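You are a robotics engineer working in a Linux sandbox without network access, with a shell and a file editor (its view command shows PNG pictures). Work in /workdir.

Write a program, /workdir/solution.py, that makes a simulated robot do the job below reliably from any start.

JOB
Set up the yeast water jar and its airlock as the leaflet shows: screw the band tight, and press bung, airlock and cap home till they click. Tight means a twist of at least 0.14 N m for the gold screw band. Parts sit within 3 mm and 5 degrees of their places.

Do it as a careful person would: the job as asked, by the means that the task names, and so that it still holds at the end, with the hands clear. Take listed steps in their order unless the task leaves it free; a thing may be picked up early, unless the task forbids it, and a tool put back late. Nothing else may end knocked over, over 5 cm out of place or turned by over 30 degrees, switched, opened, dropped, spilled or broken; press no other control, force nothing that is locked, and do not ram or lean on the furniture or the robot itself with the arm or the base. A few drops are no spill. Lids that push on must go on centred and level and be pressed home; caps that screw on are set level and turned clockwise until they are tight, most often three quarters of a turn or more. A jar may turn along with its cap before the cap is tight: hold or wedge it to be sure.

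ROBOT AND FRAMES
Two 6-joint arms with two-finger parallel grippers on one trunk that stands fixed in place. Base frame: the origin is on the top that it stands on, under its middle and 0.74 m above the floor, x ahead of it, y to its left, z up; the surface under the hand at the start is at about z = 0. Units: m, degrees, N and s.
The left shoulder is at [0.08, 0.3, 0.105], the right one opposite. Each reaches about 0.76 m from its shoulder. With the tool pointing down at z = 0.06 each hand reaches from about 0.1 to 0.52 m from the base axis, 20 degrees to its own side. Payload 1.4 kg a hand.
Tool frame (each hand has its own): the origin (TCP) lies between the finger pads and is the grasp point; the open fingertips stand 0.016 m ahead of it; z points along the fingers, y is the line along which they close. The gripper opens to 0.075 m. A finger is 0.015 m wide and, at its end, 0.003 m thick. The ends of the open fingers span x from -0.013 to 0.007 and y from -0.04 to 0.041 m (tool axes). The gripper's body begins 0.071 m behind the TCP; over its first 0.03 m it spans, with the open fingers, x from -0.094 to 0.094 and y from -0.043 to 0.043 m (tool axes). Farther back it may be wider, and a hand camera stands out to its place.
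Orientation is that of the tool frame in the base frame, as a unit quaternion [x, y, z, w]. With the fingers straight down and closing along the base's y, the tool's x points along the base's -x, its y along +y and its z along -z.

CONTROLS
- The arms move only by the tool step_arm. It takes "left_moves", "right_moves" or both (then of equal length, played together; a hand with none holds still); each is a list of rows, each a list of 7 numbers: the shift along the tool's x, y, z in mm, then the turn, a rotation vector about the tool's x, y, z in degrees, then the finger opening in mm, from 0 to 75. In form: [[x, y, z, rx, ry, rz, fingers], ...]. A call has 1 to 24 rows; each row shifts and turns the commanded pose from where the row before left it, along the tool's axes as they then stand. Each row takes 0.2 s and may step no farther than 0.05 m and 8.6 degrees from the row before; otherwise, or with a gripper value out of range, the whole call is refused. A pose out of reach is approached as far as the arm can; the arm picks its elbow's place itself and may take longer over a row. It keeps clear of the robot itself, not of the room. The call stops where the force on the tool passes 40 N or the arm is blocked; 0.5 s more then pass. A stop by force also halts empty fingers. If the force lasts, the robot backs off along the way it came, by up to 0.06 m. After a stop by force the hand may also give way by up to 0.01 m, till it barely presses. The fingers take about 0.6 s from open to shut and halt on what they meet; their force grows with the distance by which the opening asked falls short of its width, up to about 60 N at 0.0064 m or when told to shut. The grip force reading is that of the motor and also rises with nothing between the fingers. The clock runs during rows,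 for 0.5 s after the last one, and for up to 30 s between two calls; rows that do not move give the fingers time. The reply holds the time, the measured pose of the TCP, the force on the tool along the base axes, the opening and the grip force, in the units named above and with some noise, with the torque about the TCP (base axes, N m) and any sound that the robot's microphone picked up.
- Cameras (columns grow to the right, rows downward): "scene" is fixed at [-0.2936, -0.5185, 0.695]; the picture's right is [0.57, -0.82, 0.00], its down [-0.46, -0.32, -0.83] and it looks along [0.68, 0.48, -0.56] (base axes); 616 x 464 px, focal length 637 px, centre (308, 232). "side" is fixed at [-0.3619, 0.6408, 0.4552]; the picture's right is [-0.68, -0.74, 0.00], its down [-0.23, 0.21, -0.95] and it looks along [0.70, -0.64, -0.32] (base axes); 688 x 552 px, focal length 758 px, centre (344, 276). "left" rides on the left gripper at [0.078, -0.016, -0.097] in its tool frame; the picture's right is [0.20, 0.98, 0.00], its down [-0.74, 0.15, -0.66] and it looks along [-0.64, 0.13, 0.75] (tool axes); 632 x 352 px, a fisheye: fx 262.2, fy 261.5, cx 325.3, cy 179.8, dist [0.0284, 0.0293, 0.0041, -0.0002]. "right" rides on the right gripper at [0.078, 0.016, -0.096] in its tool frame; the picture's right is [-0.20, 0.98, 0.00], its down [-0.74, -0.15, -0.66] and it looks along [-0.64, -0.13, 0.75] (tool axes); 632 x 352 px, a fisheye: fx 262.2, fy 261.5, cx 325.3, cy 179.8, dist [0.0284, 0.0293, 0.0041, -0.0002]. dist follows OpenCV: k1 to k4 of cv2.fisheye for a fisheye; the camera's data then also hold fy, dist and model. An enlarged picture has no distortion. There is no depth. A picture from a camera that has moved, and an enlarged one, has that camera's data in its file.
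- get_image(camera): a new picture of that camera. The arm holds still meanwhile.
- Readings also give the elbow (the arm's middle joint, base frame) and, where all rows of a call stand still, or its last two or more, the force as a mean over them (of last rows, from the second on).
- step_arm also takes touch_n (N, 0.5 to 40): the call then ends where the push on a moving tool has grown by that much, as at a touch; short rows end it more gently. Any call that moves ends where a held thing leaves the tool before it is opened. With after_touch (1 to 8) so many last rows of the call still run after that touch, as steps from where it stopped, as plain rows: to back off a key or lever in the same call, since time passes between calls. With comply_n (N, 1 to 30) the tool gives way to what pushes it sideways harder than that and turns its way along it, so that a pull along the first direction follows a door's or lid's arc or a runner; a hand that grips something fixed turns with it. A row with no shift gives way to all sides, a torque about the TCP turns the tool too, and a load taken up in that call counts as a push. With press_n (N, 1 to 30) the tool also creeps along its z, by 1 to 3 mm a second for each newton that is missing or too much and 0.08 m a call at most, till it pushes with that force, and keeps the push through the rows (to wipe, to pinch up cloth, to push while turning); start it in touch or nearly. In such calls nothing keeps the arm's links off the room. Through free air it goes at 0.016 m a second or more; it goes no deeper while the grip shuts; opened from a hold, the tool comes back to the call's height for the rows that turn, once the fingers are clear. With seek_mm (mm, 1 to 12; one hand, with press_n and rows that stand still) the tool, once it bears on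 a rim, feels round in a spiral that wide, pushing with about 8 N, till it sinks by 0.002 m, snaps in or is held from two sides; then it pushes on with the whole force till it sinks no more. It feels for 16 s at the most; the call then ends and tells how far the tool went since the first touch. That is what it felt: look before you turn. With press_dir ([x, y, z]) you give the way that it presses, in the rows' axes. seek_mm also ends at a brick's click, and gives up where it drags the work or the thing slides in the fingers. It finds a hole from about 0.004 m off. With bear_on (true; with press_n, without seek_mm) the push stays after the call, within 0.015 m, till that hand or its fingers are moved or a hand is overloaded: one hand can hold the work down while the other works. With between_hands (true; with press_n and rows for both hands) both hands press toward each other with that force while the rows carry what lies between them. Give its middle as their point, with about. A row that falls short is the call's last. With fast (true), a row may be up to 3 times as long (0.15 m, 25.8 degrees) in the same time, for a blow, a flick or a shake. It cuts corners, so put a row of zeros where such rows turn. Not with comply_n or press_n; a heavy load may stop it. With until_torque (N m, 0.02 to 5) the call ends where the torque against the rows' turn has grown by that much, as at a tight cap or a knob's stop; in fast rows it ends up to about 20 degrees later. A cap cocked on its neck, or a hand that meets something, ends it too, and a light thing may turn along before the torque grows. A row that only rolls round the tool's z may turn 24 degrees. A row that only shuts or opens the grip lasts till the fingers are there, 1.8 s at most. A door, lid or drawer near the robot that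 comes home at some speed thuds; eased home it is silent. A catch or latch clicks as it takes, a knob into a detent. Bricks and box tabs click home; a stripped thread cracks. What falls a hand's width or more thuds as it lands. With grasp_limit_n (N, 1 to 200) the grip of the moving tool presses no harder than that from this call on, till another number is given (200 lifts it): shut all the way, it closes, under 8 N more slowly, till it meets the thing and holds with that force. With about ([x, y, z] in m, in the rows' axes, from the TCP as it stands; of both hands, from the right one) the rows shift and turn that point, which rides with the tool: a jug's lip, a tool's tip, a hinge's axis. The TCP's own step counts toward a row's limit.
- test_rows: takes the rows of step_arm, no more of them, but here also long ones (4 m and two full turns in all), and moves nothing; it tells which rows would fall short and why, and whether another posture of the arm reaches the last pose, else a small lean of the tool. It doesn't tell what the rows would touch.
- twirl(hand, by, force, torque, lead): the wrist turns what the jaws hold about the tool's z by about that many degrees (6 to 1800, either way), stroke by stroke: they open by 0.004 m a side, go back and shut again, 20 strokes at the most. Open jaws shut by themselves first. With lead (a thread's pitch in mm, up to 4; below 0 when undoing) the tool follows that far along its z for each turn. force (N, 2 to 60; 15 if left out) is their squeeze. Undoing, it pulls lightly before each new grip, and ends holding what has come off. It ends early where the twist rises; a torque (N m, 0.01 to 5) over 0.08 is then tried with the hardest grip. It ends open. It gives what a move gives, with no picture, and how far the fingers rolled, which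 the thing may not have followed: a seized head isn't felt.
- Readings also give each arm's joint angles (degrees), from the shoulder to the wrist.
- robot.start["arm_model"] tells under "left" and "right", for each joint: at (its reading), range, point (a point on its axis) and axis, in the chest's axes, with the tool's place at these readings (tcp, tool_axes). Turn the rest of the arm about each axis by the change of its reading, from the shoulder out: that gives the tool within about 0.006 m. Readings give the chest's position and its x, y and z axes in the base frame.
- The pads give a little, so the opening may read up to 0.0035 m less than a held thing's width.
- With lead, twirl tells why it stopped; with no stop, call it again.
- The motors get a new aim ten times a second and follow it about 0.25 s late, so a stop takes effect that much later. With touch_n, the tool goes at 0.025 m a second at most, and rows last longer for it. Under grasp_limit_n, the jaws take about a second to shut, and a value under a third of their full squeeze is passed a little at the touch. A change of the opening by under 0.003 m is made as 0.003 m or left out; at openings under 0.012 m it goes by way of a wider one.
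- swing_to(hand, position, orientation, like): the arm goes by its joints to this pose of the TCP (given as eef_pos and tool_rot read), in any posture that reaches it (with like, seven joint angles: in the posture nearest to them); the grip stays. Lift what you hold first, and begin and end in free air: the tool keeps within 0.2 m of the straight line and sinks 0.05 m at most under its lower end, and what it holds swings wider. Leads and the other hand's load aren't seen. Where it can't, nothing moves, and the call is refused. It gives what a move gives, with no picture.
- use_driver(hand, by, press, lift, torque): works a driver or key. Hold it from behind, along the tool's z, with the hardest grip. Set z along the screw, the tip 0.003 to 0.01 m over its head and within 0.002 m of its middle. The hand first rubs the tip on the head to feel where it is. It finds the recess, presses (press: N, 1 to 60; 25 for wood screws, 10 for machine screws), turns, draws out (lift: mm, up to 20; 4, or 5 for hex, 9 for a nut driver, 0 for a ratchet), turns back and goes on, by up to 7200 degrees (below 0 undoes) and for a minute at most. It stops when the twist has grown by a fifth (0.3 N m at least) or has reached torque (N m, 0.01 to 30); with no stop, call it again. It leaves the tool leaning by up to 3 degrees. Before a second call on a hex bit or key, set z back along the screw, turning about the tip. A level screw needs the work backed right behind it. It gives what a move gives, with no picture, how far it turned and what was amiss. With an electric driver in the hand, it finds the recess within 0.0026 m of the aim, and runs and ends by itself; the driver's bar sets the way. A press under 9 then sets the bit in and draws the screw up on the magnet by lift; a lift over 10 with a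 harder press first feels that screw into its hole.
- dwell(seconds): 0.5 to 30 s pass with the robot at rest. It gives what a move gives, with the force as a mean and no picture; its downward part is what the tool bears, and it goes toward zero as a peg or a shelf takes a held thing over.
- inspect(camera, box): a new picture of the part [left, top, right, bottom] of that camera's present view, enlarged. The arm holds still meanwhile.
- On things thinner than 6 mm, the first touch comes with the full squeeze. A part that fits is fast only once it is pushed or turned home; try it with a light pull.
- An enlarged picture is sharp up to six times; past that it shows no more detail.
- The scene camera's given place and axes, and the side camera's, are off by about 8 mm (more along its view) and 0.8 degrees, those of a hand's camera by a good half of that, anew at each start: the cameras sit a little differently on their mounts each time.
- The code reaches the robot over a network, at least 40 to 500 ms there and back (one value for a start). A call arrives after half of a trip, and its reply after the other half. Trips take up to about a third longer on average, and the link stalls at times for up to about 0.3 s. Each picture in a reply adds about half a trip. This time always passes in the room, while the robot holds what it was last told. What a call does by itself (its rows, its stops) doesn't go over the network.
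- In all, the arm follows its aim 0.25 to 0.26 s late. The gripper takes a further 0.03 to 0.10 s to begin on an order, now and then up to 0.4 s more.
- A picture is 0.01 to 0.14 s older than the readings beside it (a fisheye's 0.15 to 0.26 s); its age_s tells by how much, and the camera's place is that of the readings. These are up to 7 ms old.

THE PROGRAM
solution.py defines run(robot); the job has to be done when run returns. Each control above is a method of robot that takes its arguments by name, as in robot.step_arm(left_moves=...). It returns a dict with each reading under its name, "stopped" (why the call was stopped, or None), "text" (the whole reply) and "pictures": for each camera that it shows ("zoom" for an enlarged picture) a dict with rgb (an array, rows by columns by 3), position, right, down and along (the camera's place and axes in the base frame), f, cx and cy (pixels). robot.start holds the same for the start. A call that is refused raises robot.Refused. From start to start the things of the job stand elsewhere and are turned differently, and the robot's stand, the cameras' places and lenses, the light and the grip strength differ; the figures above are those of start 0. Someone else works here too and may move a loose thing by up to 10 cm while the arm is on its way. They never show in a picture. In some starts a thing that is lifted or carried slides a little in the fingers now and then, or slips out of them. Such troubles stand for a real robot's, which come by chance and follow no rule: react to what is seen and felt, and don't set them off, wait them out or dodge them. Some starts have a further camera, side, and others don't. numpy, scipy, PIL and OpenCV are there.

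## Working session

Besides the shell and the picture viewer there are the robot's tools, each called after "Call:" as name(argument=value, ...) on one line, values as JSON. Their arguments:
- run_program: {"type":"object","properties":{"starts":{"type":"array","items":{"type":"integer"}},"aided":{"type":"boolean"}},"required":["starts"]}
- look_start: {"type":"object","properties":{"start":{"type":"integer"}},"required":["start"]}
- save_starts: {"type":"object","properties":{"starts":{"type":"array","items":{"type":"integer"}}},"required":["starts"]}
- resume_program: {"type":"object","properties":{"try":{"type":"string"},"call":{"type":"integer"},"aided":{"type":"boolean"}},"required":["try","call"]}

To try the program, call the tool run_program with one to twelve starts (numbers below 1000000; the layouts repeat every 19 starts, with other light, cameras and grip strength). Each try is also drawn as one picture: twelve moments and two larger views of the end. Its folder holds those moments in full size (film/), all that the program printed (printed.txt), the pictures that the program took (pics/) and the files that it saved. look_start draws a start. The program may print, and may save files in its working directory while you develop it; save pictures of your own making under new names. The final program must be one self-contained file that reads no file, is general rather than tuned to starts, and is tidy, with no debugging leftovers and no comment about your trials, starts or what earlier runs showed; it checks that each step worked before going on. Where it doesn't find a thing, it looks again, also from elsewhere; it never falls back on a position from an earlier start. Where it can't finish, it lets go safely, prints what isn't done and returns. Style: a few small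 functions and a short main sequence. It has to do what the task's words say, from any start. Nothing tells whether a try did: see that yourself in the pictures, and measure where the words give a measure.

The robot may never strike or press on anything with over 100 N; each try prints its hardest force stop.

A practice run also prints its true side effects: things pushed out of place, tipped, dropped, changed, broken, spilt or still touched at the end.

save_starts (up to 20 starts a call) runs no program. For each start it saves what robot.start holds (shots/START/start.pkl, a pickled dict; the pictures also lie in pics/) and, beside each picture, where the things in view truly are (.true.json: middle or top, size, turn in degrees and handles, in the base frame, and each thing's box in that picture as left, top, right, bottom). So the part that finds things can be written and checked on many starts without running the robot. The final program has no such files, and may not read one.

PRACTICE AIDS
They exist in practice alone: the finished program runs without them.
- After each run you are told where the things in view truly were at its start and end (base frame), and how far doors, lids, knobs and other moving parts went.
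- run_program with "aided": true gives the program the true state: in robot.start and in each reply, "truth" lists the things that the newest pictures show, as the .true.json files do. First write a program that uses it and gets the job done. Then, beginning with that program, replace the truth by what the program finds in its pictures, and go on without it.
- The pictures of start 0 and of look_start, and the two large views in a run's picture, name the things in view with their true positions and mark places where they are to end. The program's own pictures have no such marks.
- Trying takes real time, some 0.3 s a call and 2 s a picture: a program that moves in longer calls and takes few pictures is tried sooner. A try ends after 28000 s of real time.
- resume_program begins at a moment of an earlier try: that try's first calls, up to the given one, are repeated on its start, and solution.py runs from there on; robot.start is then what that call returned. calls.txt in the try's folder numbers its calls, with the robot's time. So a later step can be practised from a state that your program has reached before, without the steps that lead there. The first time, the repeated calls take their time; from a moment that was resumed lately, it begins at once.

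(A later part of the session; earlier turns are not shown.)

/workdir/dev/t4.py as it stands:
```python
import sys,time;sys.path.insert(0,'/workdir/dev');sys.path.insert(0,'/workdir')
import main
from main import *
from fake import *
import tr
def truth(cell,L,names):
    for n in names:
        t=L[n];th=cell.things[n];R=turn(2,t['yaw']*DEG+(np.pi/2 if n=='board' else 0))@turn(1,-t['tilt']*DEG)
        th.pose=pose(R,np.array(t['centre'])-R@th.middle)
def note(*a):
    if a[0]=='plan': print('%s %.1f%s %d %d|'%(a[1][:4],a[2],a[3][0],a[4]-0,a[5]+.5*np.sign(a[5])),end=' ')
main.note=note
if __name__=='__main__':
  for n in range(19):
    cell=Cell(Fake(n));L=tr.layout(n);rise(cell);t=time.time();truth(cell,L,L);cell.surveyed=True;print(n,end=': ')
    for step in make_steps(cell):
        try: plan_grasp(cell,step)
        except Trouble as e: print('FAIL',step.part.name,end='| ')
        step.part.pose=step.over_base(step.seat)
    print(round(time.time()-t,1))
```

```bash
cd /workdir; cat src/f_pick.py
```

```text
# ---------------------------------------------------------------- picking up

APPROACHES = [(8, 0, 1), (4, 0, 2), (3, 2, 3.5), (3, -2, 3.5)]      # room beside the part, offset from it (mm), risk


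class Step:
    """How a part is held and put on its base. Heights (mm) are those of its foot on the base: where it enters,
    where it is let go and where it sits. The pad point (x, z) grips its axis at one of the grip heights."""

    def __init__(self, part, base, heights, grip_heights, width, pad, tilts, squeeze, push=0, screwed=False):
        self.part, self.base, self.squeeze, self.push, self.screwed = part, base, squeeze, push, screwed
        self.entry, self.release, self.seat = np.array(heights) * MM
        self.grip_heights, self.width = np.array(grip_heights) * MM, width * MM
        self.pad, self.tilts = np.array([pad[0], 0, pad[1]]) * MM, np.array(tilts) * DEG
        self.back = pose(p=-UP * (45 * MM + part.height - self.grip_heights[0]))
        self.spins = np.arange(0, 360, 90 if part.core else 6) * DEG
        self.fast, self.clicked, self.share, self.troubles = not (push or screwed), False, 0, 0

    def grip(self, tilt, height):
        R = aimed(0, tilt)
        return inv(pose(R, height * UP - R @ self.pad))

    def over_base(self, height, spin=0.0):
        return self.base.pose @ pose(turn(2, spin), height * UP)

    def misplacement(self):
        """How far the part is from its seat: sideways, in height and in tilt."""
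        T = inv(self.base.pose) @ self.part.pose
        return norm(T[:2, 3]), T[2, 3] - self.seat, tilt_of(T)

    def near_base(self):
        return self.part.pose is not None and self.misplacement()[0] < 50 * MM

    def entered(self):
        if not self.near_base():
            return False
        aside, high, tilt = self.misplacement()
        return aside < 6 * MM and -6 * MM < high < self.entry - self.seat - 2.5 * MM and tilt < 12 * DEG

    def in_place(self):
        return self.fast and self.entered() and (self.clicked or (np.abs(self.misplacement()) < [2.8 * MM, 2.8 * MM, 4.5 * DEG]).all())

    def done(self):
        """Whether the part is in its place, or else sunk in its base beyond the fingers' reach."""
        return self.in_place() or self.entered() and self.seat + self.misplacement()[1] + self.part.height < self.entry

    def seated(self):
        """The part's pose on its seat: level, and centred if it has snapped in."""
        T = inv(self.base.pose) @ self.part.pose
        return self.over_base(self.seat) @ pose(turn(2, heading(T[:3, 0])), T[:3, 3] * [1, 1, 0] * (not self.push))

    def from_any_side(self):
        """The step for taking the part where it lies awkwardly."""
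        step = copy(self)
        step.pad, step.tilts = np.array([0, 0, 12]) * MM, np.arange(-130, 131, 10) * DEG
        if self.part.name == 'float':
            step.grip_heights = np.array([31, 18, 8]) * MM
        return step

    def by_neck(self):
        """The step for holding the jar when it has fallen over or slid down."""
        step = copy(self)
        step.grip_heights, step.width, step.squeeze, step.back = [117 * MM], 46.8 * MM, 60, pose(p=-UP * 55 * MM)
        step.pad, step.tilts, step.spins = np.array([0, 0, 7]) * MM, np.arange(-50, 111, 10) * DEG, np.arange(0, 360, 6) * DEG
        return step

    def from_above(self):
        """The step for taking the part again where it has entered, to push harder."""
        step = copy(self)
        if self.tilts.min() < 0:
            step.grip_heights, step.pad = self.part.height - np.array([8, 22]) * MM, np.array([3, 0, 15]) * MM
            step.tilts, step.back = np.arange(5, 41, 5) * DEG, pose(p=-UP * 50 * MM)
        return step


def make_steps(cell):
    low, steep = np.arange(5, 41, 5), np.r_[-90:-29:5, 30:91:5]
    return [Step(cell.jar, cell.stand, (40, 12.5, 12.5), [80], 57.6, (0, 5), np.arange(25, 81, 5), 40),
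            Step(cell.strainer, cell.jar, (126, 109.5, 102.6), [21], 46.5, (3, 15), low, 15),
            Step(cell.disc, cell.strainer, (29, 22.8, 22.8), [15], 27, (3, 15), low, 25),
            Step(cell.band, cell.disc, (8.7, -2.5, -8.6), [8], 57, (3, 15), low, 25, screwed=True),
            Step(cell.bung, cell.disc, (20, 8, 8), [16.5], 28, (3, 15), low, 8, push=22),
            Step(cell.airlock, cell.bung, (23, 4, 4), [52, 65, 38], 38, (0, 8), steep, 15, push=24),
            Step(cell.float, cell.airlock, (75, 53, 26), [31], 24, (3, 11), np.r_[low[:5], steep], 15),
            Step(cell.cap, cell.airlock, (75, 65, 65), [6.5], 45, (3, 15), [*low, 44], 15, push=22)]


def strain(q):
    """How awkward a posture is; infinite out of reach."""
    swing, _, elbow, _, yaw, roll = np.moveaxis(q / DEG, -1, 0)
    cost = (8 * DEG / room(q)) ** 2 + (swing / 80) ** 8 + (35 / elbow) ** 4 + (yaw / 45) ** 2 + (roll / 110) ** 2
    return np.where(room(q) > 1.5 * DEG, cost, np.inf)


def hold_costs(cell, arm, step, tools, gap, push=0):
    """What speaks against each of these tool poses for taking or leaving the part; less is asked once it is held,
    or when there has been trouble with it."""
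    headroom, leeway = (20 * MM, 3 * MM) if arm.held else (35 * MM, min(step.troubles, 4) * 0.6 * MM)
    q = arm.joints(np.stack([tools, tools @ step.back, shifted(tools, headroom * UP)]))
    pushing = q[0] + arm.yielding(q[0], -push * UP, (0, 0, 0))
    cost = strain(np.concatenate([q, [pushing]])).mean(0) + (arm.overreach(q[0], pushing) / 0.12) ** 2
    able = np.isfinite(cost)
    for ignore, wanted in [((step.part,), 1 * MM), ((step.part, cell.board), 6 * MM)] if able.any() else ():
        free = cell.clearance(arm, q[:2, able], gap, ignore, parked(cell.other(arm))).min(0) + leeway
        cost[able] += np.where(free > 0.3 * MM, wanted / free, np.inf)
    return cost


def plan_grasp(cell, step, start, goals, push):
    """The arm, opening, grip and spin that suit best for taking the part from the start to one of the goals.
    The more has gone wrong, the more is left to chance, so as to try other ways."""
    best = (np.inf, None)
    for rank, height in enumerate(step.grip_heights):
        for arm in cell.arms if best[0] > 9 + rank else ():
            for tilt in step.tilts:
                grip = step.grip(tilt, height)
                there = hold_costs(cell, arm, step, goals @ inv(grip), step.width + 8 * MM, push)
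                cost = there.min() + ((abs(tilt) - 25 * DEG) / (50 * DEG)) ** 2 + rank / 2
                cost += step.screwed * 20 / (1 + np.isfinite(there).sum()) + random.uniform(0, 2 * step.troubles)
                for margin, aside, risk in APPROACHES:
                    if cost + risk < best[0]:
                        opening, off_centre = step.width + 2 * margin * MM, shifted(grip, [0, aside * MM, 0])
                        here = hold_costs(cell, arm, step, start @ pose(turn(2, step.spins)) @ inv(off_centre), opening)
                        here += random.uniform(0, step.troubles, len(here))
                        if cost + risk + here.min() < best[0]:
                            best = (cost + risk + here.min(), (arm, opening, off_centre, step.spins[here.argmin()]), tilt / DEG, height / MM, aside)
    note('plan', step.part.name, best[0], *([best[1][0].side, best[1][1] / MM, *best[2:]] if best[1] else []))
    return best[:2]


def plan_fitting(cell, step, start):
    return plan_grasp(cell, step, start, step.over_base(step.release, step.spins), step.push)


def holds(arm, step):
    return -8 * MM < arm.gap - step.width < 1.5 * MM


def sight_part(cell, arm, step):
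    """Corrects the part's pose by a close look from the hand that is to take it."""
    part, expected, middle = step.part, step.part.pose, step.part.centre()
    view, on_board = arm.look(middle, field(part)), not step.entered()
    poses = shifted(expected, np.arange(-6, 7, 3)[:, None] * MM * unit(middle - view.pose[:3, 3]))
    fits = [(locate([view], part, poses, sideways(view, middle, reach, 0.8 * MM), 3, spread(5, 3), cell.standing()), part.pose)
            for reach in (2.4 * MM, 12 * MM)]
    share, part.pose = max(fits, key=lambda entry: entry[0])
    note('pregrasp', share, untwist(inv(expected) @ part.pose) / spread(1, 1), arm.q / DEG, colour_odds(cell, view, part))
    SHOW([view], [part], cell)
    if share * (colour_odds(cell, view, part) if on_board else 1) < 1.15 * part.least:
        part.pose = expected
        raise Trouble(f'the {part.name} is not where it was')


def take(cell, step, arm, opening, grip, spin):
    """Closes the fingers on the part."""
    part = step.part
    grasp = lambda: part.pose @ pose(turn(2, spin)) @ inv(grip)
    cell.park(cell.other(arm))
    arm.jaws(75 * MM)
    cell.travel(arm, arm.joints(grasp() @ step.back))
    sight_part(cell, arm, step)
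    arm.opening, arm.at_part = opening, True
    arm.go(arm.joints(grasp() @ step.back))
    arm.go(arm.joints(shifted(grasp(), 6 * MM * UP)), 0.25)
    arm.settle(grasp(), np.eye(4), 0.6 * MM, above=5.5 * MM)
    arm.sink(shifted(grasp(), 0.8 * MM * UP), np.eye(4))
    note('sunk', untwist(inv(grasp()) @ arm.tool()) / spread(1, 1), (arm.tool() - grasp())[:3, 3] / MM)
    arm.jaws(0, step.squeeze)
    arm.grip = inv(arm.tool()) @ part.pose @ pose(turn(2, spin))
    arm.grip[1, 3] -= apply(arm.grip, UP * apply(inv(grip), step.pad)[2])[1]        # the jaws centre it
    arm.relax()
    note('gripped', arm.gap / MM, untwist(inv(grasp()) @ arm.tool()) / spread(1, 1))
    if not holds(arm, step):
        raise Trouble(f'the {part.name} is not between the fingers')
    arm.held, arm.hold = part, step


def lift(arm, height=40 * MM):
    with suppress(Blocked):
        arm.withdraw(shifted(arm.tool(), height * UP))


def carry(cell, arm, step, goals, height, push=0):
    """Brings the held part this high over the best of the goals, and returns that."""
    costs = hold_costs(cell, arm, step, goals @ inv(arm.grip), step.width + 8 * MM, push)
    if not np.isfinite(costs.min()):
        raise Blocked(f'the {step.part.name} cannot be set there as it is held')
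    goal = goals[costs.argmin()]
    way = arm.joints(shifted(goal, (height + np.array([[10], [5], [0], [-4], [-8]]) * MM) * UP) @ inv(arm.grip))
    highest = (room(way) > DEG).argmax()
    cell.travel(arm, way[highest])
    arm.go(way[max(highest, 2)], 0.3)
    return goal


def let_go(arm, step):
    """Takes the push off, opens the fingers and draws them back."""
    arm.play(arm.glide(arm.aim, arm.q, 0.3))
    if arm.held:
        step.part.pose, step.part.squash[1], arm.held = arm.tool() @ arm.grip, 1, None
    arm.jaws(max(arm.gap, step.width) + 16 * MM)
    arm.at_part = False
    with suppress(Blocked):
        arm.withdraw(arm.tool() @ step.back)


def free_places(cell, step):
    """Poses in which to put the part down, the roomiest and handiest first."""
    part = step.part
    spots = apply(cell.board.pose, grid(np.arange(-0.12, 0.1, 0.02), np.arange(-0.36, 0.37, 0.02), [BOARD_TOP])) * [1, 1, 0]
    space = np.min([thing.distance(spots + 0.02 * UP) for thing in cell.standing(cell.board, part)], 0)
    cost = np.where(space > part.height / 2 + 15 * MM, 0.01 / np.clip(space, 1e-3, 0.1), np.inf) + norm(spots - [0.3, 0, 0], axis=1)
    best = []
    while len(best) < 6 and np.isfinite(cost.min()):
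        best.append(spots[cost.argmin()])
        cost[norm(spots - best[-1], axis=1) < 0.07] = np.inf
    standing = [resting(cell, part, spot, 0, [0]) for spot in best if part is not cell.airlock]
    lying = [resting(cell, part, spot, part.leans[0], range(0, 360, 45)) for spot in best if part is not cell.jar]
    return [place for places in standing + lying for place in places]


def put_down(cell, arm, step, place):
    goal = carry(cell, arm, step, place @ pose(turn(2, step.spins)), 15 * MM)
    arm.settle(goal, arm.grip, 2 * MM, above=10 * MM)
    arm.sink(shifted(goal, -2 * MM * UP), arm.grip)
    let_go(arm, step)
    step.part.pose = goal


def set_aside(cell, arm, step):
    for place in free_places(cell, step):
        with suppress(Blocked):
            return put_down(cell, arm, step, place)
    raise Trouble(f'there is no place for the {step.part.name}')


def plan_relay(cell, step, limit):
    """A grasp and a place for the part from which it is easier to fit, if both cost less than the limit."""
    for place in free_places(cell, step):
        if plan_fitting(cell, step, place)[0] < min(limit, 10 + step.troubles):
            for hold in (step, step.from_any_side()):
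                cost, plan = plan_grasp(cell, hold, step.part.pose, place @ pose(turn(2, step.spins)), 0)
                if cost < limit:
                    return plan, place
    return None, None


def fallen(cell, step):
    return step.part is cell.jar and tilt_of(cell.jar.pose) > 8 * DEG


def stand_up(cell, step):
    """Takes the fallen jar by its neck and stands it on the board."""
    hold, options = step.by_neck(), [(np.inf, None, None)]
    for rank, place in enumerate(free_places(cell, hold)):
        cost, plan = plan_grasp(cell, hold, cell.jar.pose, place @ pose(turn(2, hold.spins)), 0)
        options.append((cost + plan_fitting(cell, step, place)[0] + rank / 2, plan, place))
    _, plan, place = min(options, key=lambda entry: entry[0])
    if not plan:
        raise Trouble('no hand can take the jar as it lies')
    take(cell, hold, *plan)
    lift(plan[0])
    put_down(cell, plan[0], hold, place)
    find(cell, cell.jar)
    if fallen(cell, step):
        raise Trouble('the jar has fallen over again')


def pick(cell, step):
    """Lifts the part, by way of a better place if it lies awkwardly. Returns the arm that has it."""
    if fallen(cell, step):
        stand_up(cell, step)
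    cost, plan = plan_fitting(cell, step, step.part.pose)
    detour, place = plan_relay(cell, step, cost - 3) if cost > 13 + step.troubles else (None, None)
    if detour:
        take(cell, step, *detour)
        lift(detour[0])
        put_down(cell, detour[0], step, place)
        _, plan = plan_fitting(cell, step, step.part.pose)
    plan = plan or plan_fitting(cell, step.from_any_side(), step.part.pose)[1]
    if not plan:
        raise Trouble(f'no hand can take the {step.part.name} as it lies')
    take(cell, step, *plan)
    lift(plan[0])
    return plan[0]


def take_again(cell, step):
    """Grips the part where it has entered its base. Returns the arm that has it."""
    _, plan = plan_fitting(cell, step, step.part.pose)
    if not plan:
        raise Trouble(f'no hand can take the {step.part.name} on the jar')
    take(cell, step, *plan)
    return plan[0]
```

```bash
cd /workdir; cat src/d_cell.py
```

```text
# ---------------------------------------------------------------- the things

def make_things():
    """Shapes stand on z = 0, as in the finished jar. Colours are log(red/green), log(blue/green) against the board."""
    things = [
        Thing('board', [(0, 0), (1, 0, 169), (1, 12, 169), (0, 12)], faint=[1], long=419 / 169),
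        Thing('rest', [(0, 0), (2, 0, 33), (2, 22, 33), (5.5, 22), (5.5, 2), (0, 2)], faint=[1]),
        Thing('stand', [(0, 0), (12.5, 0, 52.5), (12.5, 40, 52.5), (0, 40, 29.73), (0, 12.5, 29.73), (0, 12.5)], 0.48, faint=[1]),
        Thing('jar', [(0, 2.5), (4.1, 2.5, 21.1), (4.1, 88.4, 21.1), (0, 88.4), (0, 0), (7, 0, 20.3), (8.5, 1.5, 20.3), (8.5, 96.4, 20.3),
                      (23.4, 106), (23.4, 126), (19.5, 126), (19.5, 106), (0, 106)], 0.27, clear=True, faint=[5], weight=3.5),
        Thing('strainer', [(0, 0), (18, 0), (18.8, 0.8), (18.8, 23.4), (22.5, 23.4), (23.25, 24.2), (23.25, 28.2), (22.45, 29),
                           (17.3, 29), (16.5, 28.2), (16.5, 2), (0, 2)], leans=[79]),
        Thing('disc', [(9, 0), (15, 0), (15.8, 0.8), (15.8, 6.2), (23, 6.2), (23, 8.7), (13.5, 8.7), (13.5, 19.2), (12.7, 20),
                       (9.8, 20), (9, 19.2)], leans=[37, 132]),
        Thing('band', [(24, 0), (27.5, 0), (28.4, 0.9), (28.5, 20), (28.1, 20.5), (18.3, 20.5), (18, 20.1), (18, 18), (24, 18)]),
        Thing('bung', [(5, 0), (8, 0), (8.8, 0.8), (8.8, 12), (13.2, 12), (14, 12.8), (14, 22.2), (13.2, 23),
                       (6.2, 23), (5, 22)], leans=[67, 90]),
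        Thing('airlock', [(0, 0), (4.1, 0), (4.9, 0.8), (4.9, 19), (19, 19), (19, 22.6), (19, 75), (17, 75), (17, 22.6), (5, 22.6),
                          (5, 58.1), (4.1, 59), (0, 59)], 0.27, clear=True, faint=[8], leans=[90, 45]),
        Thing('float', [(10.5, 0), (11.2, 0), (12, 0.8), (12, 30.3), (12, 30.9), (12, 33.6), (10.6, 35), (0, 35), (0, 33), (10.5, 33)]),
        Thing('cap', [(19.5, 0), (22, 0), (22.55, 0.6), (22.55, 11), (21.5, 12), (0, 12), (0, 10), (19.5, 10)])]
    return {thing.name: thing for thing in things}


COLOURS = {'stand': (-0.3, 0.3, -0.09), 'rest': (0.19, -0.23, -0.06), 'band': (0.23, -0.45, -0.18), 'jar': (0.3, -0.18, -0.2),
           'strainer': (-0.4, -0.24, -0.1), 'cap': (-0.58, 0.71, -0.15), 'float': (0.13, -0.9, -0.11), 'bung': (0.69, -0.03, -0.22),
           'disc': (-0.07, 0.14, 0.01), 'airlock': (-0.1, 0.13, -0.05)}


# ---------------------------------------------------------------- keeping clear

def hand_spheres(gap):
    """The gripper as (x, y, z, radius) in the tool frame."""
    finger = [(x, side * (gap / 2 / MM + y), z, 0)
              for z, back, thick in [(16, -4, 3), (8, -11, 4), (0, -17, 6), (-12, -27, 10), (-25, -38, 14), (-40, -55, 19), (-55, -94, 25)]
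              for x in np.linspace(back, 7, int((7 - back) / 12) + 2) for y in (0, thick) for side in (-1, 1)]
    palm = [(x, y, -73, 15) for x in np.linspace(-82, -5, 5) for y in np.linspace(-1, 1, 5) * (12 + gap / 2 / MM)]
    return np.array(finger + palm + [(-44, 0, z, 32) for z in (-105, -135, -165)] + [(35, 0, -102, 20), (75, 0, -100, 30)]) * MM


LINK_SPHERES = [(0, 0, -70, 65), (0, 0, 0, 60), (1, 0, 70, 45), (1, 0, 135, 45), (1, 0, 200, 45), (2, 0, 0, 55),
                (2, -55, 40, 50), (2, -60, 110, 45), (2, -60, 180, 45), (3, 0, 0, 50), (3, -60, 74, 40)]


def arm_spheres(arm, q, gap, ignore=()):
    """Middles and radii of spheres that fill the links, the gripper and what it holds."""
    frames, hand = arm.frames(q), hand_spheres(gap)
    if arm.held and arm.held not in ignore:
        rings = grid(np.arange(8) * np.pi / 4, np.linspace(0, arm.held.height, 4))
        out = turn(2, rings[:, 0])[:, :, 0]
        load = out * arm.held.rounding + np.round(out) * arm.held.core + rings[:, 1:] * UP
        hand = np.vstack([hand, np.c_[apply(arm.grip, load), np.zeros(len(load))]])
    links = [apply(frames[i], np.array([[x, 0, z]]) * MM) for i, x, z, _ in LINK_SPHERES]
    return np.concatenate([*links, apply(frames[6], hand[:, :3])], -2), np.r_[np.array(LINK_SPHERES)[:, 3] * MM, hand[:, 3]]


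class Cell:
    """The two arms and what is known about the things."""

    def __init__(self, robot):
        self.arms = [Arm(robot, 'left'), Arm(robot, 'right')]
        self.things, self.troubles = make_things(), (Trouble, ValueError, robot.Refused)
        self.searching, self.stack, self.views = True, [self.stand], []

    def __getattr__(self, name):
        return self.things[name]

    def other(self, arm):
        return self.arms[arm is self.arms[0]]

    def standing(self, *but):
        held = [arm.held for arm in self.arms]
        return [thing for thing in self.things.values() if thing.pose is not None and thing not in (*held, *but)]

    def hiding(self, thing):
        return self.standing(self.board, *(self.stack if thing is self.stand else [thing]))

    def loose(self):
        return [self.things[name] for name in COLOURS if self.things[name] not in [*self.stack, *[arm.held for arm in self.arms]]]

    def hands(self):
        return [(arm.tool(), arm.gap) for arm in self.arms]

    def clearance(self, arm, q, gap=None, ignore=(), other_q=None):
        """The least distance between the arm at q (one or many) and everything else."""
        points, radii = arm_spheres(arm, q, arm.gap if gap is None else gap, ignore)
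        root, points, root_radii, radii = points[..., :5, :], points[..., 7:, :], radii[:5], radii[7:]
        x, y, z = np.moveaxis(points, -1, 0)
        gaps = [z - 0.14 * self.searching, np.hypot(x + 0.03, y) - 0.08] + [thing.distance(points) for thing in self.standing(*ignore)]
        if self.board.pose is None:
            gaps.append(0.89 * (0.5 * z + 0.49 - x))
        else:
            far, side, _ = np.moveaxis(apply(inv(self.board.pose), points) - [0.175, 0, 0], -1, 0)
            gaps += [0.89 * (0.5 * z - far), np.maximum(0.44 - np.abs(side), z - 0.14)]      # leaflet, things beside the board
        other, other_radii = arm_spheres(self.other(arm), self.other(arm).q if other_q is None else other_q, 75 * MM)
        coarse = (other_radii > 0) | (np.arange(len(other)) % 5 == 0)
        squares = (points ** 2).sum(-1)[..., None] - 2 * points @ other[coarse].T + (other[coarse] ** 2).sum(-1)
        gaps.append((np.sqrt(np.abs(squares)) - other_radii[coarse]).min(-1) - 20 * MM)
        own = (norm(points[..., 4:, None, :] - root[..., None, :, :], axis=-1) - root_radii).min(-1) - radii[4:] - 5 * MM
        return np.minimum((np.min(gaps, 0) - radii).min(-1), own.min(-1))

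    def passable(self, arm, a, b, margin):
        """Whether the joints can go straight from a to b; close to an end, its own clearance will do."""
        travel = 0.45 * np.abs(b - a)[:4].sum() + 0.15 * np.abs(b - a)[4:].sum()
        t = np.linspace(0, 1, int(travel / 0.02) + 3)
        path = a + t[:, None] * (b - a)
        if arm.held is self.jar:
            tilts = tilt_of(arm.tool(path) @ arm.grip)
            if tilts.max() > tilts[0] + 12 * DEG:
                return False
        gaps = self.clearance(arm, path)
        return (gaps > np.minimum(margin, np.minimum(gaps[0] + 0.1 * travel * t, gaps[-1] + 0.1 * travel * (1 - t)) - 1e-3)).all()

    def waypoints(self, arm, goal, count):
        """Postures high up and about the way to the goal, nearest first."""
        T = arm.tool(arm.q + random.uniform(-0.1, 1.1, (count, 1)) * (goal - arm.q))
        out = (T[:, :3, 3] - arm.base[:3, 3]) * [1, 1, 0]
        p = T[:, :3, 3] + UP * random.uniform(0, 0.2, (count, 1)) + out * random.uniform(-0.4, 0.1, (count, 1))
        tilt = np.arccos(-T[:, 2, 2]) + random.uniform(-10, 30, count) * DEG
        R = aimed(heading(T[:, :3, 1]) - np.pi / 2, tilt)
        if arm.held is self.jar:
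            R = turn(2, heading(T[:, :3, 1]) - heading(arm.tool()[:3, 1])) @ arm.tool()[:3, :3]
        q = arm.joints(pose(R, p))
        if arm.held is not self.jar:
            folded = random.uniform([0, -35, 70, 30, -30, -30], [0, 15, 110, 85, 30, 30], (count // 4, 6)) * DEG
            q[::4] = folded + [1, 0, 0, 0, 0.3, 0.7] * (arm.q + random.uniform(-0.2, 1.2, (count // 4, 1)) * (goal - arm.q))
        q = q[room(q) > 2 * DEG]
        q = q[self.clearance(arm, q) > 25 * MM]
        return q[np.argsort(effort(q - arm.q) + effort(q - goal))]

    def route(self, arm, goal):
        for margin in (20 * MM, 10 * MM, 3 * MM):
            if self.passable(arm, arm.q, goal, margin):
                return [goal]
            first, last = [], []
            vias = self.waypoints(arm, goal, 600)
            for via in [*vias[:30], *random.permutation(vias[30:])[:50]]:
                ends = self.passable(arm, arm.q, via, margin), self.passable(arm, via, goal, margin)
                if all(ends):
                    return [via, goal]
                first, last = first + [via] * int(ends[0]), last + [via] * int(ends[1])
            for a in first[:8]:
                for b in last[:8]:
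                    if self.passable(arm, a, b, margin):
                        return [a, b, goal]
        raise Blocked(f'the {arm.side} arm has no free way')

    def travel(self, arm, goal):
        for q in self.route(arm, goal):
            arm.go(q, 0.5 if arm.held is self.jar else 0.8)

    def travel_to_any(self, arm, goals):
        """Goes to one of these postures, the earlier the better."""
        for goal in [*goals[:4], *random.permutation(goals[4:])[:8]]:
            with suppress(Blocked):
                return self.travel(arm, goal)
        raise Blocked(f'the {arm.side} camera cannot get a view')

    def park(self, arm):
        if effort(arm.q - parked(arm)) > 0.2:
            self.travel(arm, parked(arm))

    def viewpoints(self, arm, point, distances, elevations, count=20000):
        """Postures whose camera has the point ahead of the fingers, and the camera's places."""
        pick = lambda low, high: random.uniform(low, high, count)
        R = aimed(heading(point - arm.base[:3, 3]) + pick(-80, 80) * DEG, pick(-15, 70) * DEG) @ turn(2, pick(-40, 40) * DEG)
        sight = unit(np.c_[pick(-0.45, 0.45), pick(-0.45, -0.2), np.ones(count)]) * pick(*distances)[:, None]
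        T = pose(R, point - (R @ apply(arm.eye(), sight)[..., None])[..., 0])
        q, eyes = arm.joints(T), (T @ arm.eye())[:, :3, 3]
        elevation = np.arcsin(unit(eyes - point)[:, 2]) / DEG
        keep = (room(q) > 4 * DEG) & (elevation > elevations[0]) & (elevation < elevations[1])
        q, eyes = q[keep][:400], eyes[keep][:400]
        keep = self.clearance(arm, q) > 25 * MM if len(q) else []
        return q[keep], eyes[keep]


def effort(change):
    return norm(change * [2, 2, 2, 1, 1, 0.5], axis=-1)


def parked(arm):
    return posture(arm, 0.25, 0.25, 45, 45, 25)


def posture(arm, reach, height, bearing, head, tilt):
    """Joints for a TCP at this reach and height; bearing and heading (degrees) count toward the arm's own side."""
    p = arm.base[:3, 3] * [1, 1, 0] + turn(2, arm.sign * bearing * DEG) @ [reach, 0, height]
    return arm.joints(pose(aimed(arm.sign * head * DEG, tilt * DEG), p))
```

```bash
cd /workdir; ls runs | tail -8; ls runs/041* | head; for d in runs/041*/; do echo "== $d"; f=$(ls $d/printed.txt 2>/dev/null); [ -n "$f" ] && awk '/plan float/{p=1} p{print} /check float/{p=0}' $f | cut -c1-200 | head -60; done
```

```text
040_start1020
040_start1022
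040_start1023
040_start1024
040_start1025
041_start1015
041_start1020
041_start1022
runs/041_start1015:
calls.txt
film
film.png
log.txt
main_used.py
pics
printed.txt
rec.pkl
sent.pkl
== runs/041_start1015/
== runs/041_start1020/
== runs/041_start1022/
```

```bash
cd /workdir; cat src/b_arm.py
```

```text
# ---------------------------------------------------------------- the arm

LINKS = np.array([[0, 0, 0], [20, 0, 0], [0, 0, 264], [-60, 0, 245], [0, 0, 74], [0, 0, 0], [44, 0, 166.3]]) * MM
AXES = [2, 1, 1, 1, 0, 2]
LIMITS = np.array([[-140, -88, 2, -88, -88, -118], [140, 118, 175, 88, 88, 118]]) * DEG
STIFFNESS = np.array([80, 80, 80, 10, 10, 10])
FRICTION = np.array([0.5, 1.0, 1.0, 1.0, 0.8, 0.75]) * DEG     # how far a moving joint trails its aim
KICK = np.array([0.9, 1.8, 1.5, 1.5, 1.3, 1.2]) * DEG          # the one-row pulse that just frees it
BACKLASH = np.array([0.15, 0.05, 0.03, 0.03, 0.08, 0.08]) * DEG
SAG = np.array([0, 0.05, 0.1, 0.2, 0.7, 0.6]) * DEG            # unread bend per N m
MASSES = [(1, 1.2, [0, 0, 0.13]), (2, 1.0, [-0.03, 0, 0.12]), (3, 0.75, [0, 0, 0.054]), (5, 0.7, [0.014, 0, 0.076])]
# What calibration finds: the base's pose, the joints' zeros, their sag and the camera's mount.
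ERROR_SPREAD = np.r_[spread(6, 1), np.full(6, 2 * DEG), 0.6 * SAG + 1e-6, spread(4, 0.5)]


def chain(q, base):
    """The frames of the six joints and of the tool."""
    frames = [base]
    for i in range(6):
        frames.append(frames[-1] @ pose(turn(AXES[i], q[..., i]), LINKS[i]))
    return frames[1:] + [frames[-1] @ pose(p=LINKS[6])]


def solve_joints(T, base):
    T = inv(base) @ T
    wrist = T[..., :3, 3] - T[..., :3, :3] @ LINKS[6]
    R = turn(2, -heading(wrist)) @ T[..., :3, :3]
    pitch = wrap(np.arctan2(R[..., 0, 2], R[..., 2, 2]) - 2.4) + 2.4
    r = norm(wrist[..., :2], axis=-1) - LINKS[1, 0] - LINKS[4, 2] * np.sin(pitch)
    z = wrist[..., 2] - LINKS[4, 2] * np.cos(pitch)
    upper, fore = norm(LINKS[2]), norm(LINKS[3])
    bend = np.arccos(np.clip((r * r + z * z - upper ** 2 - fore ** 2) / (2 * upper * fore), -1, 1))
    shoulder = np.arctan2(r, z) - np.arctan2(fore * np.sin(bend), upper + fore * np.cos(bend))
    elbow = np.where(bend > 0.2, bend - np.arctan2(LINKS[3, 0], LINKS[3, 2]), -1)
    return np.stack([heading(wrist), shoulder, elbow, pitch - shoulder - elbow,
                     -np.arcsin(R[..., 1, 2].clip(-1, 1)), np.arctan2(R[..., 1, 0], R[..., 1, 1])], -1)


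def room(q):
    """How far the joints are from their limits."""
    return np.minimum(q - LIMITS[0], LIMITS[1] - q).min(-1)


def jacobian(frames, point):
    axes = np.stack([F[..., :3, a] for F, a in zip(frames, AXES)], -2)
    arms = np.stack([point - F[..., :3, 3] for F in frames[:6]], -2)
    return np.concatenate([np.cross(axes, arms), axes], -1).swapaxes(-1, -2)


def weight_torques(q, base):
    frames = chain(q, base)
    return sum(-9.81 * kg * (np.arange(6) <= link) * jacobian(frames, (frames[link] @ [*at, 1])[..., :3])[..., 2, :]
               for link, kg, at in MASSES)


class Arm:
    """One arm. Joint angles are as the motors read them; poses are where the tool truly is."""

    def __init__(self, robot, side):
        self.robot, self.side, self.sign = robot, side, 1 if side == 'left' else -1
        self.mirror = np.where([1, 0, 0, 0, 1, 1], -self.sign, 1)
        self.base = pose(p=[0.06, 0.3 * self.sign, 0.105])
        self.errors, self.slack, self.q = np.zeros(24), np.zeros(6), None
        self.kick, self.trail = np.array([KICK, KICK]), np.array([FRICTION, FRICTION])
        self.held, self.hold, self.grip, self.opening, self.wood = None, None, None, 75 * MM, None
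        self.snapped = self.at_part = False
        self.read(robot.start)
        self.aim = self.q.copy()
        self.lens = robot.start['pictures'][side]
        self.mount = inv(chain(self.q, self.base)[6]) @ camera_pose(self.lens)

    def read(self, reply):
        """Takes the readings; the joint angles are refined with the finer reading of the TCP."""
        get = lambda name: np.array(reply[f'{self.side}_{name}'], float)
        q = (np.delete(get('joint angles'), 2) - [0, 0, 0, 0, 90, 0]) * DEG * self.mirror
        frames = chain(q, self.base)
        J = jacobian(frames, frames[6][:3, 3])[:3]
        self.moved_to(q + J.T @ np.linalg.solve(J @ J.T + 0.02 * np.eye(3), get('eef_pos') - frames[6][:3, 3]))
        self.gap, self.force, self.torque, self.reply = float(get('finger_gap')), get('contact_force'), get('wrist_torque'), reply
        self.snapped |= any(line.startswith('heard') and ('snap' in line or 'click' in line) for line in reply['text'].splitlines())

    def moved_to(self, q):
        if self.q is not None:
            self.slack = np.clip(self.slack + q - self.q, -BACKLASH, BACKLASH)
        self.q = q

    def bend(self, q, errors):
        return errors[6:12] + (SAG + errors[12:18]) * weight_torques(q, self.base)

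    def frames(self, q=None, errors=None, slack=None):
        q, errors = self.q if q is None else q, self.errors if errors is None else errors
        slack = self.slack if slack is None else slack
        return chain(q - slack + self.bend(q, errors), self.base @ twist(errors[:6]))

    def tool(self, q=None):
        return self.frames(q)[6]

    def eye(self, errors=None):
        """The camera's pose in the tool frame."""
        return self.mount @ twist((self.errors if errors is None else errors)[18:])

    def joints(self, T):
        q = solve_joints(T, self.base @ twist(self.errors[:6]))
        return q + self.slack - self.bend(q - self.errors[6:12], self.errors)

    def yielding(self, q, force, point):
        """How far past q to aim, so that the tool exerts this force at the point (tool frame)."""
        frames = self.frames(q)
        return np.asarray(force) @ jacobian(frames, (frames[6] @ [*point, 1])[..., :3])[..., :3, :] / STIFFNESS

    def overreach(self, q, aim):
        return norm((self.tool(aim) - self.tool(q))[..., :3, 3], axis=-1)

    def rows(self, start, aims):
        tools = chain(np.vstack([start, aims]), self.base)[6]
        return untwist(inv(tools[:-1]) @ tools[1:]) / spread(1, 1)

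    def send(self, aims, **options):
        """Plays joint aims, one a row. Returns why it stopped, if it did."""
        aims = np.clip(aims, LIMITS[0] + 0.5 * DEG, LIMITS[1] - 0.5 * DEG)
        aims = np.vstack([self.glide(a, b) for a, b in zip([self.aim, *aims], aims)])
        for part in np.split(aims, range(24, len(aims), 24)):
            rows = np.c_[self.rows(self.aim, part), np.full(len(part), self.opening / MM)]
            reply = self.robot.step_arm(**{f'{self.side}_moves': rows.tolist()}, **options)
            self.read(reply)
            self.aim = part[-1]
            stop = reply['stopped'] or ('out of reach' if 'out of reach' in reply['text'] else None)
            if stop:
                self.aim = self.q.copy()
                return stop

    def glide(self, start, aim, pace=1.0):
        """Aims from the one to the other, easing in and out."""
        size = np.abs(self.rows(start, np.linspace(start, aim, 21)[1:]))
        count = 20 * max(norm(size[:, :3], axis=1).max() / 45, norm(size[:, 3:], axis=1).max() / 8) / pace
        steps = np.ones(int(np.ceil(count)) + 1 if count > 1 else 1)
        steps[[0, -1]] = 0.5
        return list(start + (aim - start) * (np.cumsum(steps) / steps.sum())[:, None])

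    def load(self, q):
        return self.yielding(q, UP * self.held.weight, apply(self.grip, self.held.middle)) if self.held else 0 * q

    def play(self, aims):
        """Like send, but a stop means trouble."""
        stop = self.send(aims)
        if stop:
            raise Trouble(f'the {self.side} arm stopped: {stop}')

    def lead(self, change):
        """How far to aim ahead of joints that are to move by this much."""
        return np.where(change > 0, self.trail[1], self.trail[0]) * np.clip(change / (0.5 * DEG), -1, 1)

    def go(self, q, pace=1.0):
        """Goes to q, aiming past it by what friction and load will take, and learns how much that is."""
        if room(q) < 0:
            raise Blocked(f'the {self.side} arm cannot reach that far')
        way, ahead = np.sign(q - self.q) * (np.abs(q - self.q) > 1.5 * DEG), self.lead(q - self.q)
        start = self.q + self.load(self.q) + ahead
        self.play([start] + self.glide(start, q + self.load(q) + ahead, pace))
        if self.held and self.gap < self.hold.width - 8 * MM:
            raise Trouble(f'the {self.held.name} has slid in the fingers')
        which = (way > 0).astype(int), np.arange(6)
        self.trail[which] = np.clip(self.trail[which] + 0.2 * np.clip(way * (q - self.q), -DEG, DEG), 0, 3 * FRICTION)

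    def withdraw(self, T):
        """Goes slowly to the pose; the wrist gives way where it meets its limits."""
        q = self.joints(T)
        self.go(np.r_[q[:3], np.clip(q, LIMITS[0] + 2 * DEG, LIMITS[1] - 2 * DEG)[3:]], 0.3)

    def relax(self):
        """Takes the strain off the joints. The aim is told outright if it can be, since rows drift from it."""
        aim = self.q + self.load(self.q)
        T, like = chain(aim, self.base)[6], np.insert(aim * self.mirror / DEG + [0, 0, 0, 0, 90, 0], 2, 0)
        try:
            self.read(self.robot.swing_to(hand=self.side, position=T[:3, 3].tolist(), like=like.tolist(),
                                          orientation=Rotation.from_matrix(T[:3, :3]).as_quat().tolist()))
            self.aim = aim
        except self.robot.Refused:
            self.play([aim])

    def nudge(self, step):
        """Moves the joints by small steps with one short pulse each, and learns the pulses' size."""
        way = np.sign(step) * (np.abs(step) > 0.04 * DEG)
        which, before, rest = ((way > 0).astype(int), np.arange(6)), self.q, self.q + step + self.load(self.q)
        self.play([rest, rest + way * self.kick[which], rest])
        short = np.abs(way) * (np.abs(step) - way * (self.q - before))
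        stuck = np.abs(way) * (way * (self.q - before) < 0.03 * DEG)
        change = np.clip(0.5 * short, -0.3 * DEG, 0.2 * DEG) + 0.15 * DEG * stuck
        self.kick[which] = np.clip(self.kick[which] + change, KICK / 2, 1.7 * KICK)

    def correction(self, goal, frame):
        """The joint steps that bring a frame on the tool to the goal, sparing the big joints if it can,
        and the shift that each step gives."""
        frames = self.frames()
        now, weight = frames[6] @ frame, np.r_[1, 1, 1, 0.025, 0.025, 0.025]
        error = weight * np.r_[goal[:3, 3] - now[:3, 3], untwist(goal @ inv(now))[3:]]
        for used in ([0, 1, 0, 1, 1, 1], 1):
            J = weight[:, None] * jacobian(frames, now[:3, 3]) * used
            step = np.linalg.solve(J.T @ J + 1e-5 * np.eye(6), J.T @ error)
            if norm(J @ step - error) < 0.6 * MM:
                break
        return step, J

    def settle(self, goal, frame, within, above=0, tries=10):
        """Brings a frame on the tool this near to the goal, or to where it need only sink from about that far above.
        Returns how far off it was."""
        misses = []
        for _ in range(tries):
            step, J = self.correction(goal, frame)
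            step[1] += above / J[2, 1]
            step[1] *= abs(J[2, 1] * step[1]) > 0.45 * above
            misses.append(norm(J @ step))
            if misses[-1] < within:
                break
            if np.abs(step).max() > 1.5 * DEG:
                self.go(self.q + step, 0.2)
            else:
                self.nudge(step)
        return misses[0]

    def sink(self, goal, frame):
        """Lowers a frame on the tool to the goal's height by the shoulder alone, pushing only lightly on what it meets."""
        place = lambda: (self.tool() @ frame)[:3, 3]
        swing = lambda: (goal[2, 3] - place()[2]) / jacobian(self.frames(), place())[2, 1]
        start, lead, most = self.q + self.load(self.q), 0.4 * DEG, swing() + 1.6 * DEG
        while swing() > 0 and lead < most:
            lead += np.clip(0.6 * swing(), 0.2 * DEG, 0.8 * DEG)
            self.play([start + lead * (np.arange(6) == 1)])

    def jaws(self, opening, force=200):
        self.opening = min(opening, 75 * MM)
        self.send([self.aim], grasp_limit_n=force)

    def look(self, point=None, size=None):
        """A picture from the hand camera; with a point, enlarged to a field of that size around it."""
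        self.relax()
        if point is None:
            picture = self.robot.get_image(camera=self.side)['pictures'][self.side]
        else:
            whole = View(self.lens, self.tool() @ self.eye())
            half = max(53, whole.f[0] * size / norm(point - whole.pose[:3, 3]) / 2)
            middle = np.clip(whole.project(point), 30, whole.size - 30)
            box = np.r_[np.maximum(middle - half, 0), np.minimum(middle + half, whole.size)]
            picture = self.robot.inspect(camera=self.side, box=box.astype(int).tolist())['pictures']['zoom']
        self.moved_to(solve_joints(camera_pose(picture) @ inv(self.mount), self.base))
        return View(picture, self.tool() @ self.eye(), self)


def hand_distance(points, gap):
    """Roughly how far points in the tool frame lie outside the gripper."""
    x, y, z = points[..., 0] / MM, np.abs(points[..., 1]) / MM, points[..., 2] / MM
    half = gap / 2 / MM
    outer = half + np.maximum(3 + 0.15 * (16 - z), 6 - 0.32 * z)
    slope = np.minimum(0.77 * (-4 - x) - 0.63 * (16 - z), z + 40 + 0.3 * np.minimum(-50 - x, 50))
    pieces = [(x - 7, slope, -94 - x, z - 16, -62 - z, half - y, y - outer),
              (x - 7, -94 - x, z + 58, -88 - z, y - 45),
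              (np.hypot(x + 44, y) - 30, z + 80, -200 - z)]
    return MM * np.min([np.max(np.broadcast_arrays(*piece), 0) for piece in pieces], 0)
```

```bash
cd /workdir; for d in runs/041*/; do echo "== $d"; awk '/plan float/{p=1} p{print} /check float/{p=0}' $d/log.txt | cut -c1-190 | grep -v ' gauge' | head -40; done; cat build.sh; cat dev/t5.py
```

```text
== runs/041_start1015/
plan float 4.3 left 40.0 45.0 31.0 0
pregrasp 0.73 [-0.82  0.34 -2.75  0.1   0.38  3.37] [-62.14  -9.09 129.43  12.72   9.16   5.13] 1.0
  -> show32
sunk [ 0.31 -0.15  0.18 -0.05  0.78 -0.12] [-0.17  0.03 -0.34]
gripped 23.8 [ 1.36 -0.13  0.99 -0.04  0.98 -0.13]
 rough 0.36 0.56
 refine [0.55 0.39 0.54 0.42] on base [ 3.87 -0.01 90.78 -0.03  1.87 -0.14]
  -> show33
 measure [2.07 0.33 1.23 0.04 2.02 0.06] 23.8
 refine [0.57 0.42 0.56 0.43] on base [-3.67  0.48 81.82 -0.03 -1.16 -0.07]
  -> show34
 measure [ 0.21  0.72 -0.94 -0.17  0.18  0.05] 23.8
 refine [0.5  0.39 0.54 0.46] on base [-2.71 -0.57 82.5   0.02 -1.41 -0.13]
  -> show35
 measure [-0.09 -0.53 -0.1   0.15  0.01  0.06] 23.8
dip [ 1.27 -0.08 71.5 ] 75.0 [-0.6 -0.3 -0.7]
bear 0 53.0 [ 0.07 -0.08 53.07  0.08  0.13 -0.  ] [ 1.5 -1.2  1.7] 23.8 2.27 False
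 refine [0.53 0.45 0.52 0.43] on base [ 1.61  0.06 52.76 -0.08  0.1  -0.2 ]
  -> show36
 measure [-0.11  0.05 -1.03 -0.18  0.34  0.07] 23.8
 refine [0.52 0.43 0.51 0.47] on base [ 0.44  0.06 52.24  0.04 -0.05 -0.16]
  -> show37
 measure [ 0.38  0.08  0.35  0.13 -0.32  0.03] 23.8
 rough 0.39 0.52
 refine [0.52 0.47 0.53 0.45] on base [ 0.05 -0.18 52.72 -0.07  0.22 -0.11]
  -> show38
 measure [-0.18 -0.12 -0.07 -0.1   0.32  0.05] 23.8
 refine [0.55 0.28 0.57 0.42] on base [-0.83 -0.13 26.87  0.22  0.16 -0.14]
  -> show39
check float [0.84 0.87 0.28] True True
== runs/041_start1020/
plan float 4.69 left 40.0 45.0 31.0 0
pregrasp 0.71 [-2.22  2.29 -2.25  0.57  0.73  2.7 ] [-72.34  18.31  98.74  10.95  11.45  10.54] 1.0
  -> show34
sunk [ 0.88 -0.78  0.55  0.14  0.24 -0.36] [-0.81  0.11 -1.01]
gripped 23.8 [ 1.27 -0.79  0.87  0.15  0.29 -0.37]
 rough 0.69 0.7
 refine [0.7  0.35 0.53 0.4 ] on base [  -0.98    0.06   91.81   -0.71    0.23 -126.22]
  -> show35
 measure [-0.41  1.   -0.18 -0.33 -0.18 -0.05] 23.8
 rough 0.6 0.59
 refine [0.59 0.3  0.52 0.45] on base [   1.6     1.78   83.44   -1.13   -0.92 -126.37]
  -> show36
 measure [ 0.66 -0.16 -1.08  0.17  0.03 -0.01] 23.8
 refine [0.58 0.32 0.54 0.44] on base [   1.62    2.76   83.56   -1.26   -0.53 -126.23]
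  -> show37
 measure [-0.42 -0.56  0.26 -0.11 -0.01 -0.08] 23.8
dip [-0.54 -0.21 71.12] 75.0 [-0.2  0.9 -0.3]
bear 0 53.0 [-0.74 -0.18 54.34  0.05  0.07 -0.  ] [ 0.6 -1.   2. ] 23.8 3.03 False
 refine [0.7  0.34 0.44 0.37] on base [  -0.23   -0.56   54.57    0.42    0.15 -126.22]
  -> show38
 measure [-0.11  0.26  0.33 -0.02  0.44 -0.07] 23.8
 refine [0.68 0.25 0.49 0.34] on base [   0.07   -0.79   53.59    0.93    0.19 -126.25]
  -> show39
 measure [ 0.02  0.49  0.19 -0.    0.16 -0.02] 23.8
 refine [0.65 0.34 0.45 0.38] on base [  -0.38   -0.22   53.63    0.99    0.16 -126.42]
  -> show40
 measure [ 0.2   0.13  0.02  0.25  0.   -0.04] 23.8
 refine [0.6  0.34 0.51 0.35] on base [  -0.91   -0.37   26.59   -0.41   -0.24 -126.51]
  -> show41
check float [0.98 0.59 0.39] True True
== runs/041_start1022/
plan float 4.32 right 40.0 45.0 31.0 0
pregrasp 0.68 [ 0.15 -0.13 -2.46  0.23 -0.03  0.1 ] [ 61.43 -30.2  143.09  21.9   -4.    -4.04] 1.0
  -> show34
sunk [ 3.04 -0.18  3.19 -0.11  1.76  0.35] [ 0.2   0.04 -4.4 ]
gripped 23.6 [ 3.23 -0.18  3.32 -0.12  1.81  0.36]
 rough 0.38 0.46
 refine [0.49 0.39 0.54 0.43] on base [ 1.76  2.17 87.46 -3.96  4.64 89.8 ]
  -> show35
 measure [ 1.74 -1.44  2.02  0.46  5.26 -0.02] 23.6
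 refine [0.46 0.5  0.57 0.43] on base [-0.41 -2.03 79.85  2.29 -2.46 89.99]
  -> show36
 measure [ 0.77  0.42 -0.01 -0.23 -2.58 -0.04] 23.6
 refine [0.41 0.38 0.54 0.46] on base [ 1.   -3.6  84.24 -0.21 -4.62 89.78]
  -> show37
 measure [ 0.29 -0.95  0.13 -2.84 -1.21  0.01] 23.6
 refine [0.5  0.52 0.58 0.43] on base [ 0.43 -4.3  83.72  1.41 -1.77 89.6 ]
  -> show38
 measure [ 0.36 -0.32 -0.26  0.28 -0.72  0.01] 23.6
dip [ 0.08  1.02 71.21] 75.0 [-1.   0.2 -0.9]
bear 0 53.0 [ 0.6  -0.24 51.85 -0.18 -0.02 -0.  ] [0.8 1.6 2.8] 23.5 5.52 False
 refine [0.42 0.42 0.56 0.48] on base [-0.63  0.31 50.12 -0.02 -0.37 89.47]
  -> show39
 measure [-0.12  0.88 -0.7  -0.07 -0.26  0.01] 23.5
 refine [0.57 0.57 0.48 0.45] on base [-1.08 -0.09 51.92  2.28  1.26 89.36]
  -> show40
 measure [ 0.56  0.97  0.77  2.8  -0.26 -0.08] 23.6
 refine [0.63 0.37 0.46 0.44] on base [-0.35 -0.66 53.15  0.85  0.29 89.52]
  -> show41
 measure [-0.54  0.37 -0.04  0.16 -0.29 -0.02] 23.6
 refine [0.53 0.41 0.49 0.49] on base [ 2.42 -2.35 27.54  0.67  0.34 89.74]
  -> show42
check float [3.37 1.54 0.68] True True
#!/bin/bash
cd /workdir/src; cat [a-z]_*.py > /workdir/dev/main.py
from t4 import *
def truth(cell,L,names):
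    for n in names:
        t=L[n];th=cell.things[n];yaw=t['yaw']*DEG+(np.pi/2 if n=='board' else 0)
        if n=='float' and t['tilt']>45: yaw=wrap(yaw+np.pi/2,np.pi)
        R=turn(2,yaw)@turn(1,-t['tilt']*DEG)
        th.pose=pose(R,np.array(t['centre'])-R@th.middle)
main.locate=lambda *a,**k:1
def measure(cell,arm,step,rough): step.part.pose=arm.tool()@arm.grip
main.measure=measure
def check(cell,arm,step): step.part.pose=step.over_base(step.seat);return 1
main.check=check
def press(arm,step):
    o=arm.overreach(arm.q,bearing(arm,aligned(arm,step,step.seat),21));print('ov%d'%(o*1e3),end='|');return o<(.135 if upright(arm) else .1)
main.press=press
_bear=main.bear
main.bear=lambda arm,step,h,f:_bear(arm,step,h,0)
main.sight_part=lambda *a:0
Arm.look=lambda *a:None
_j=Arm.jaws
W=[0]
def jaws(s,o,f=0): _j(s,o or W[0],f)
Arm.jaws=jaws
def note(*a):
    if a[0]=='plan' and (a[1] in('airlock','cap') or a[2]>8): print(a[1][:3],'%.0f'%a[2],*([a[3][0]+'%d'%round(a[5]),'o%d h%d a%d'%(a[4],a[6],a[7])*(a[1]=='airlock')] if len(a)>3 else []),end='|')
main.note=note
def screw(cell,arm,step): cell.park(cell.other(arm));return True
main.screw=screw
main.find=main.find_stack=lambda *a:0
main.look_on_base=lambda *a:False
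def trial(n,change=None,only=None):
    cell=Cell(Fake(n));L=tr.layout(n);rise(cell);t=time.time();truth(cell,L,L);print(n,end=': ');cell.troubles=(Trouble,)
    if change: change(cell)
    ok=True
    for step in make_steps(cell):
        W[0]=step.width;step.part.weight=0
        if only in (None,step.part.name) and not assemble(cell,step): print('FAIL',step.part.name);ok=False
        step.part.pose=step.over_base(step.seat);cell.stack.append(step.part)
    free_hands(cell,step)
    print(' ',round(time.time()-t),int(cell.arms[0].robot.t),flush=True);return ok
if __name__=='__main__':
    for n in map(int,sys.argv[1:]) if sys.argv[1:] else range(19): trial(n)
```

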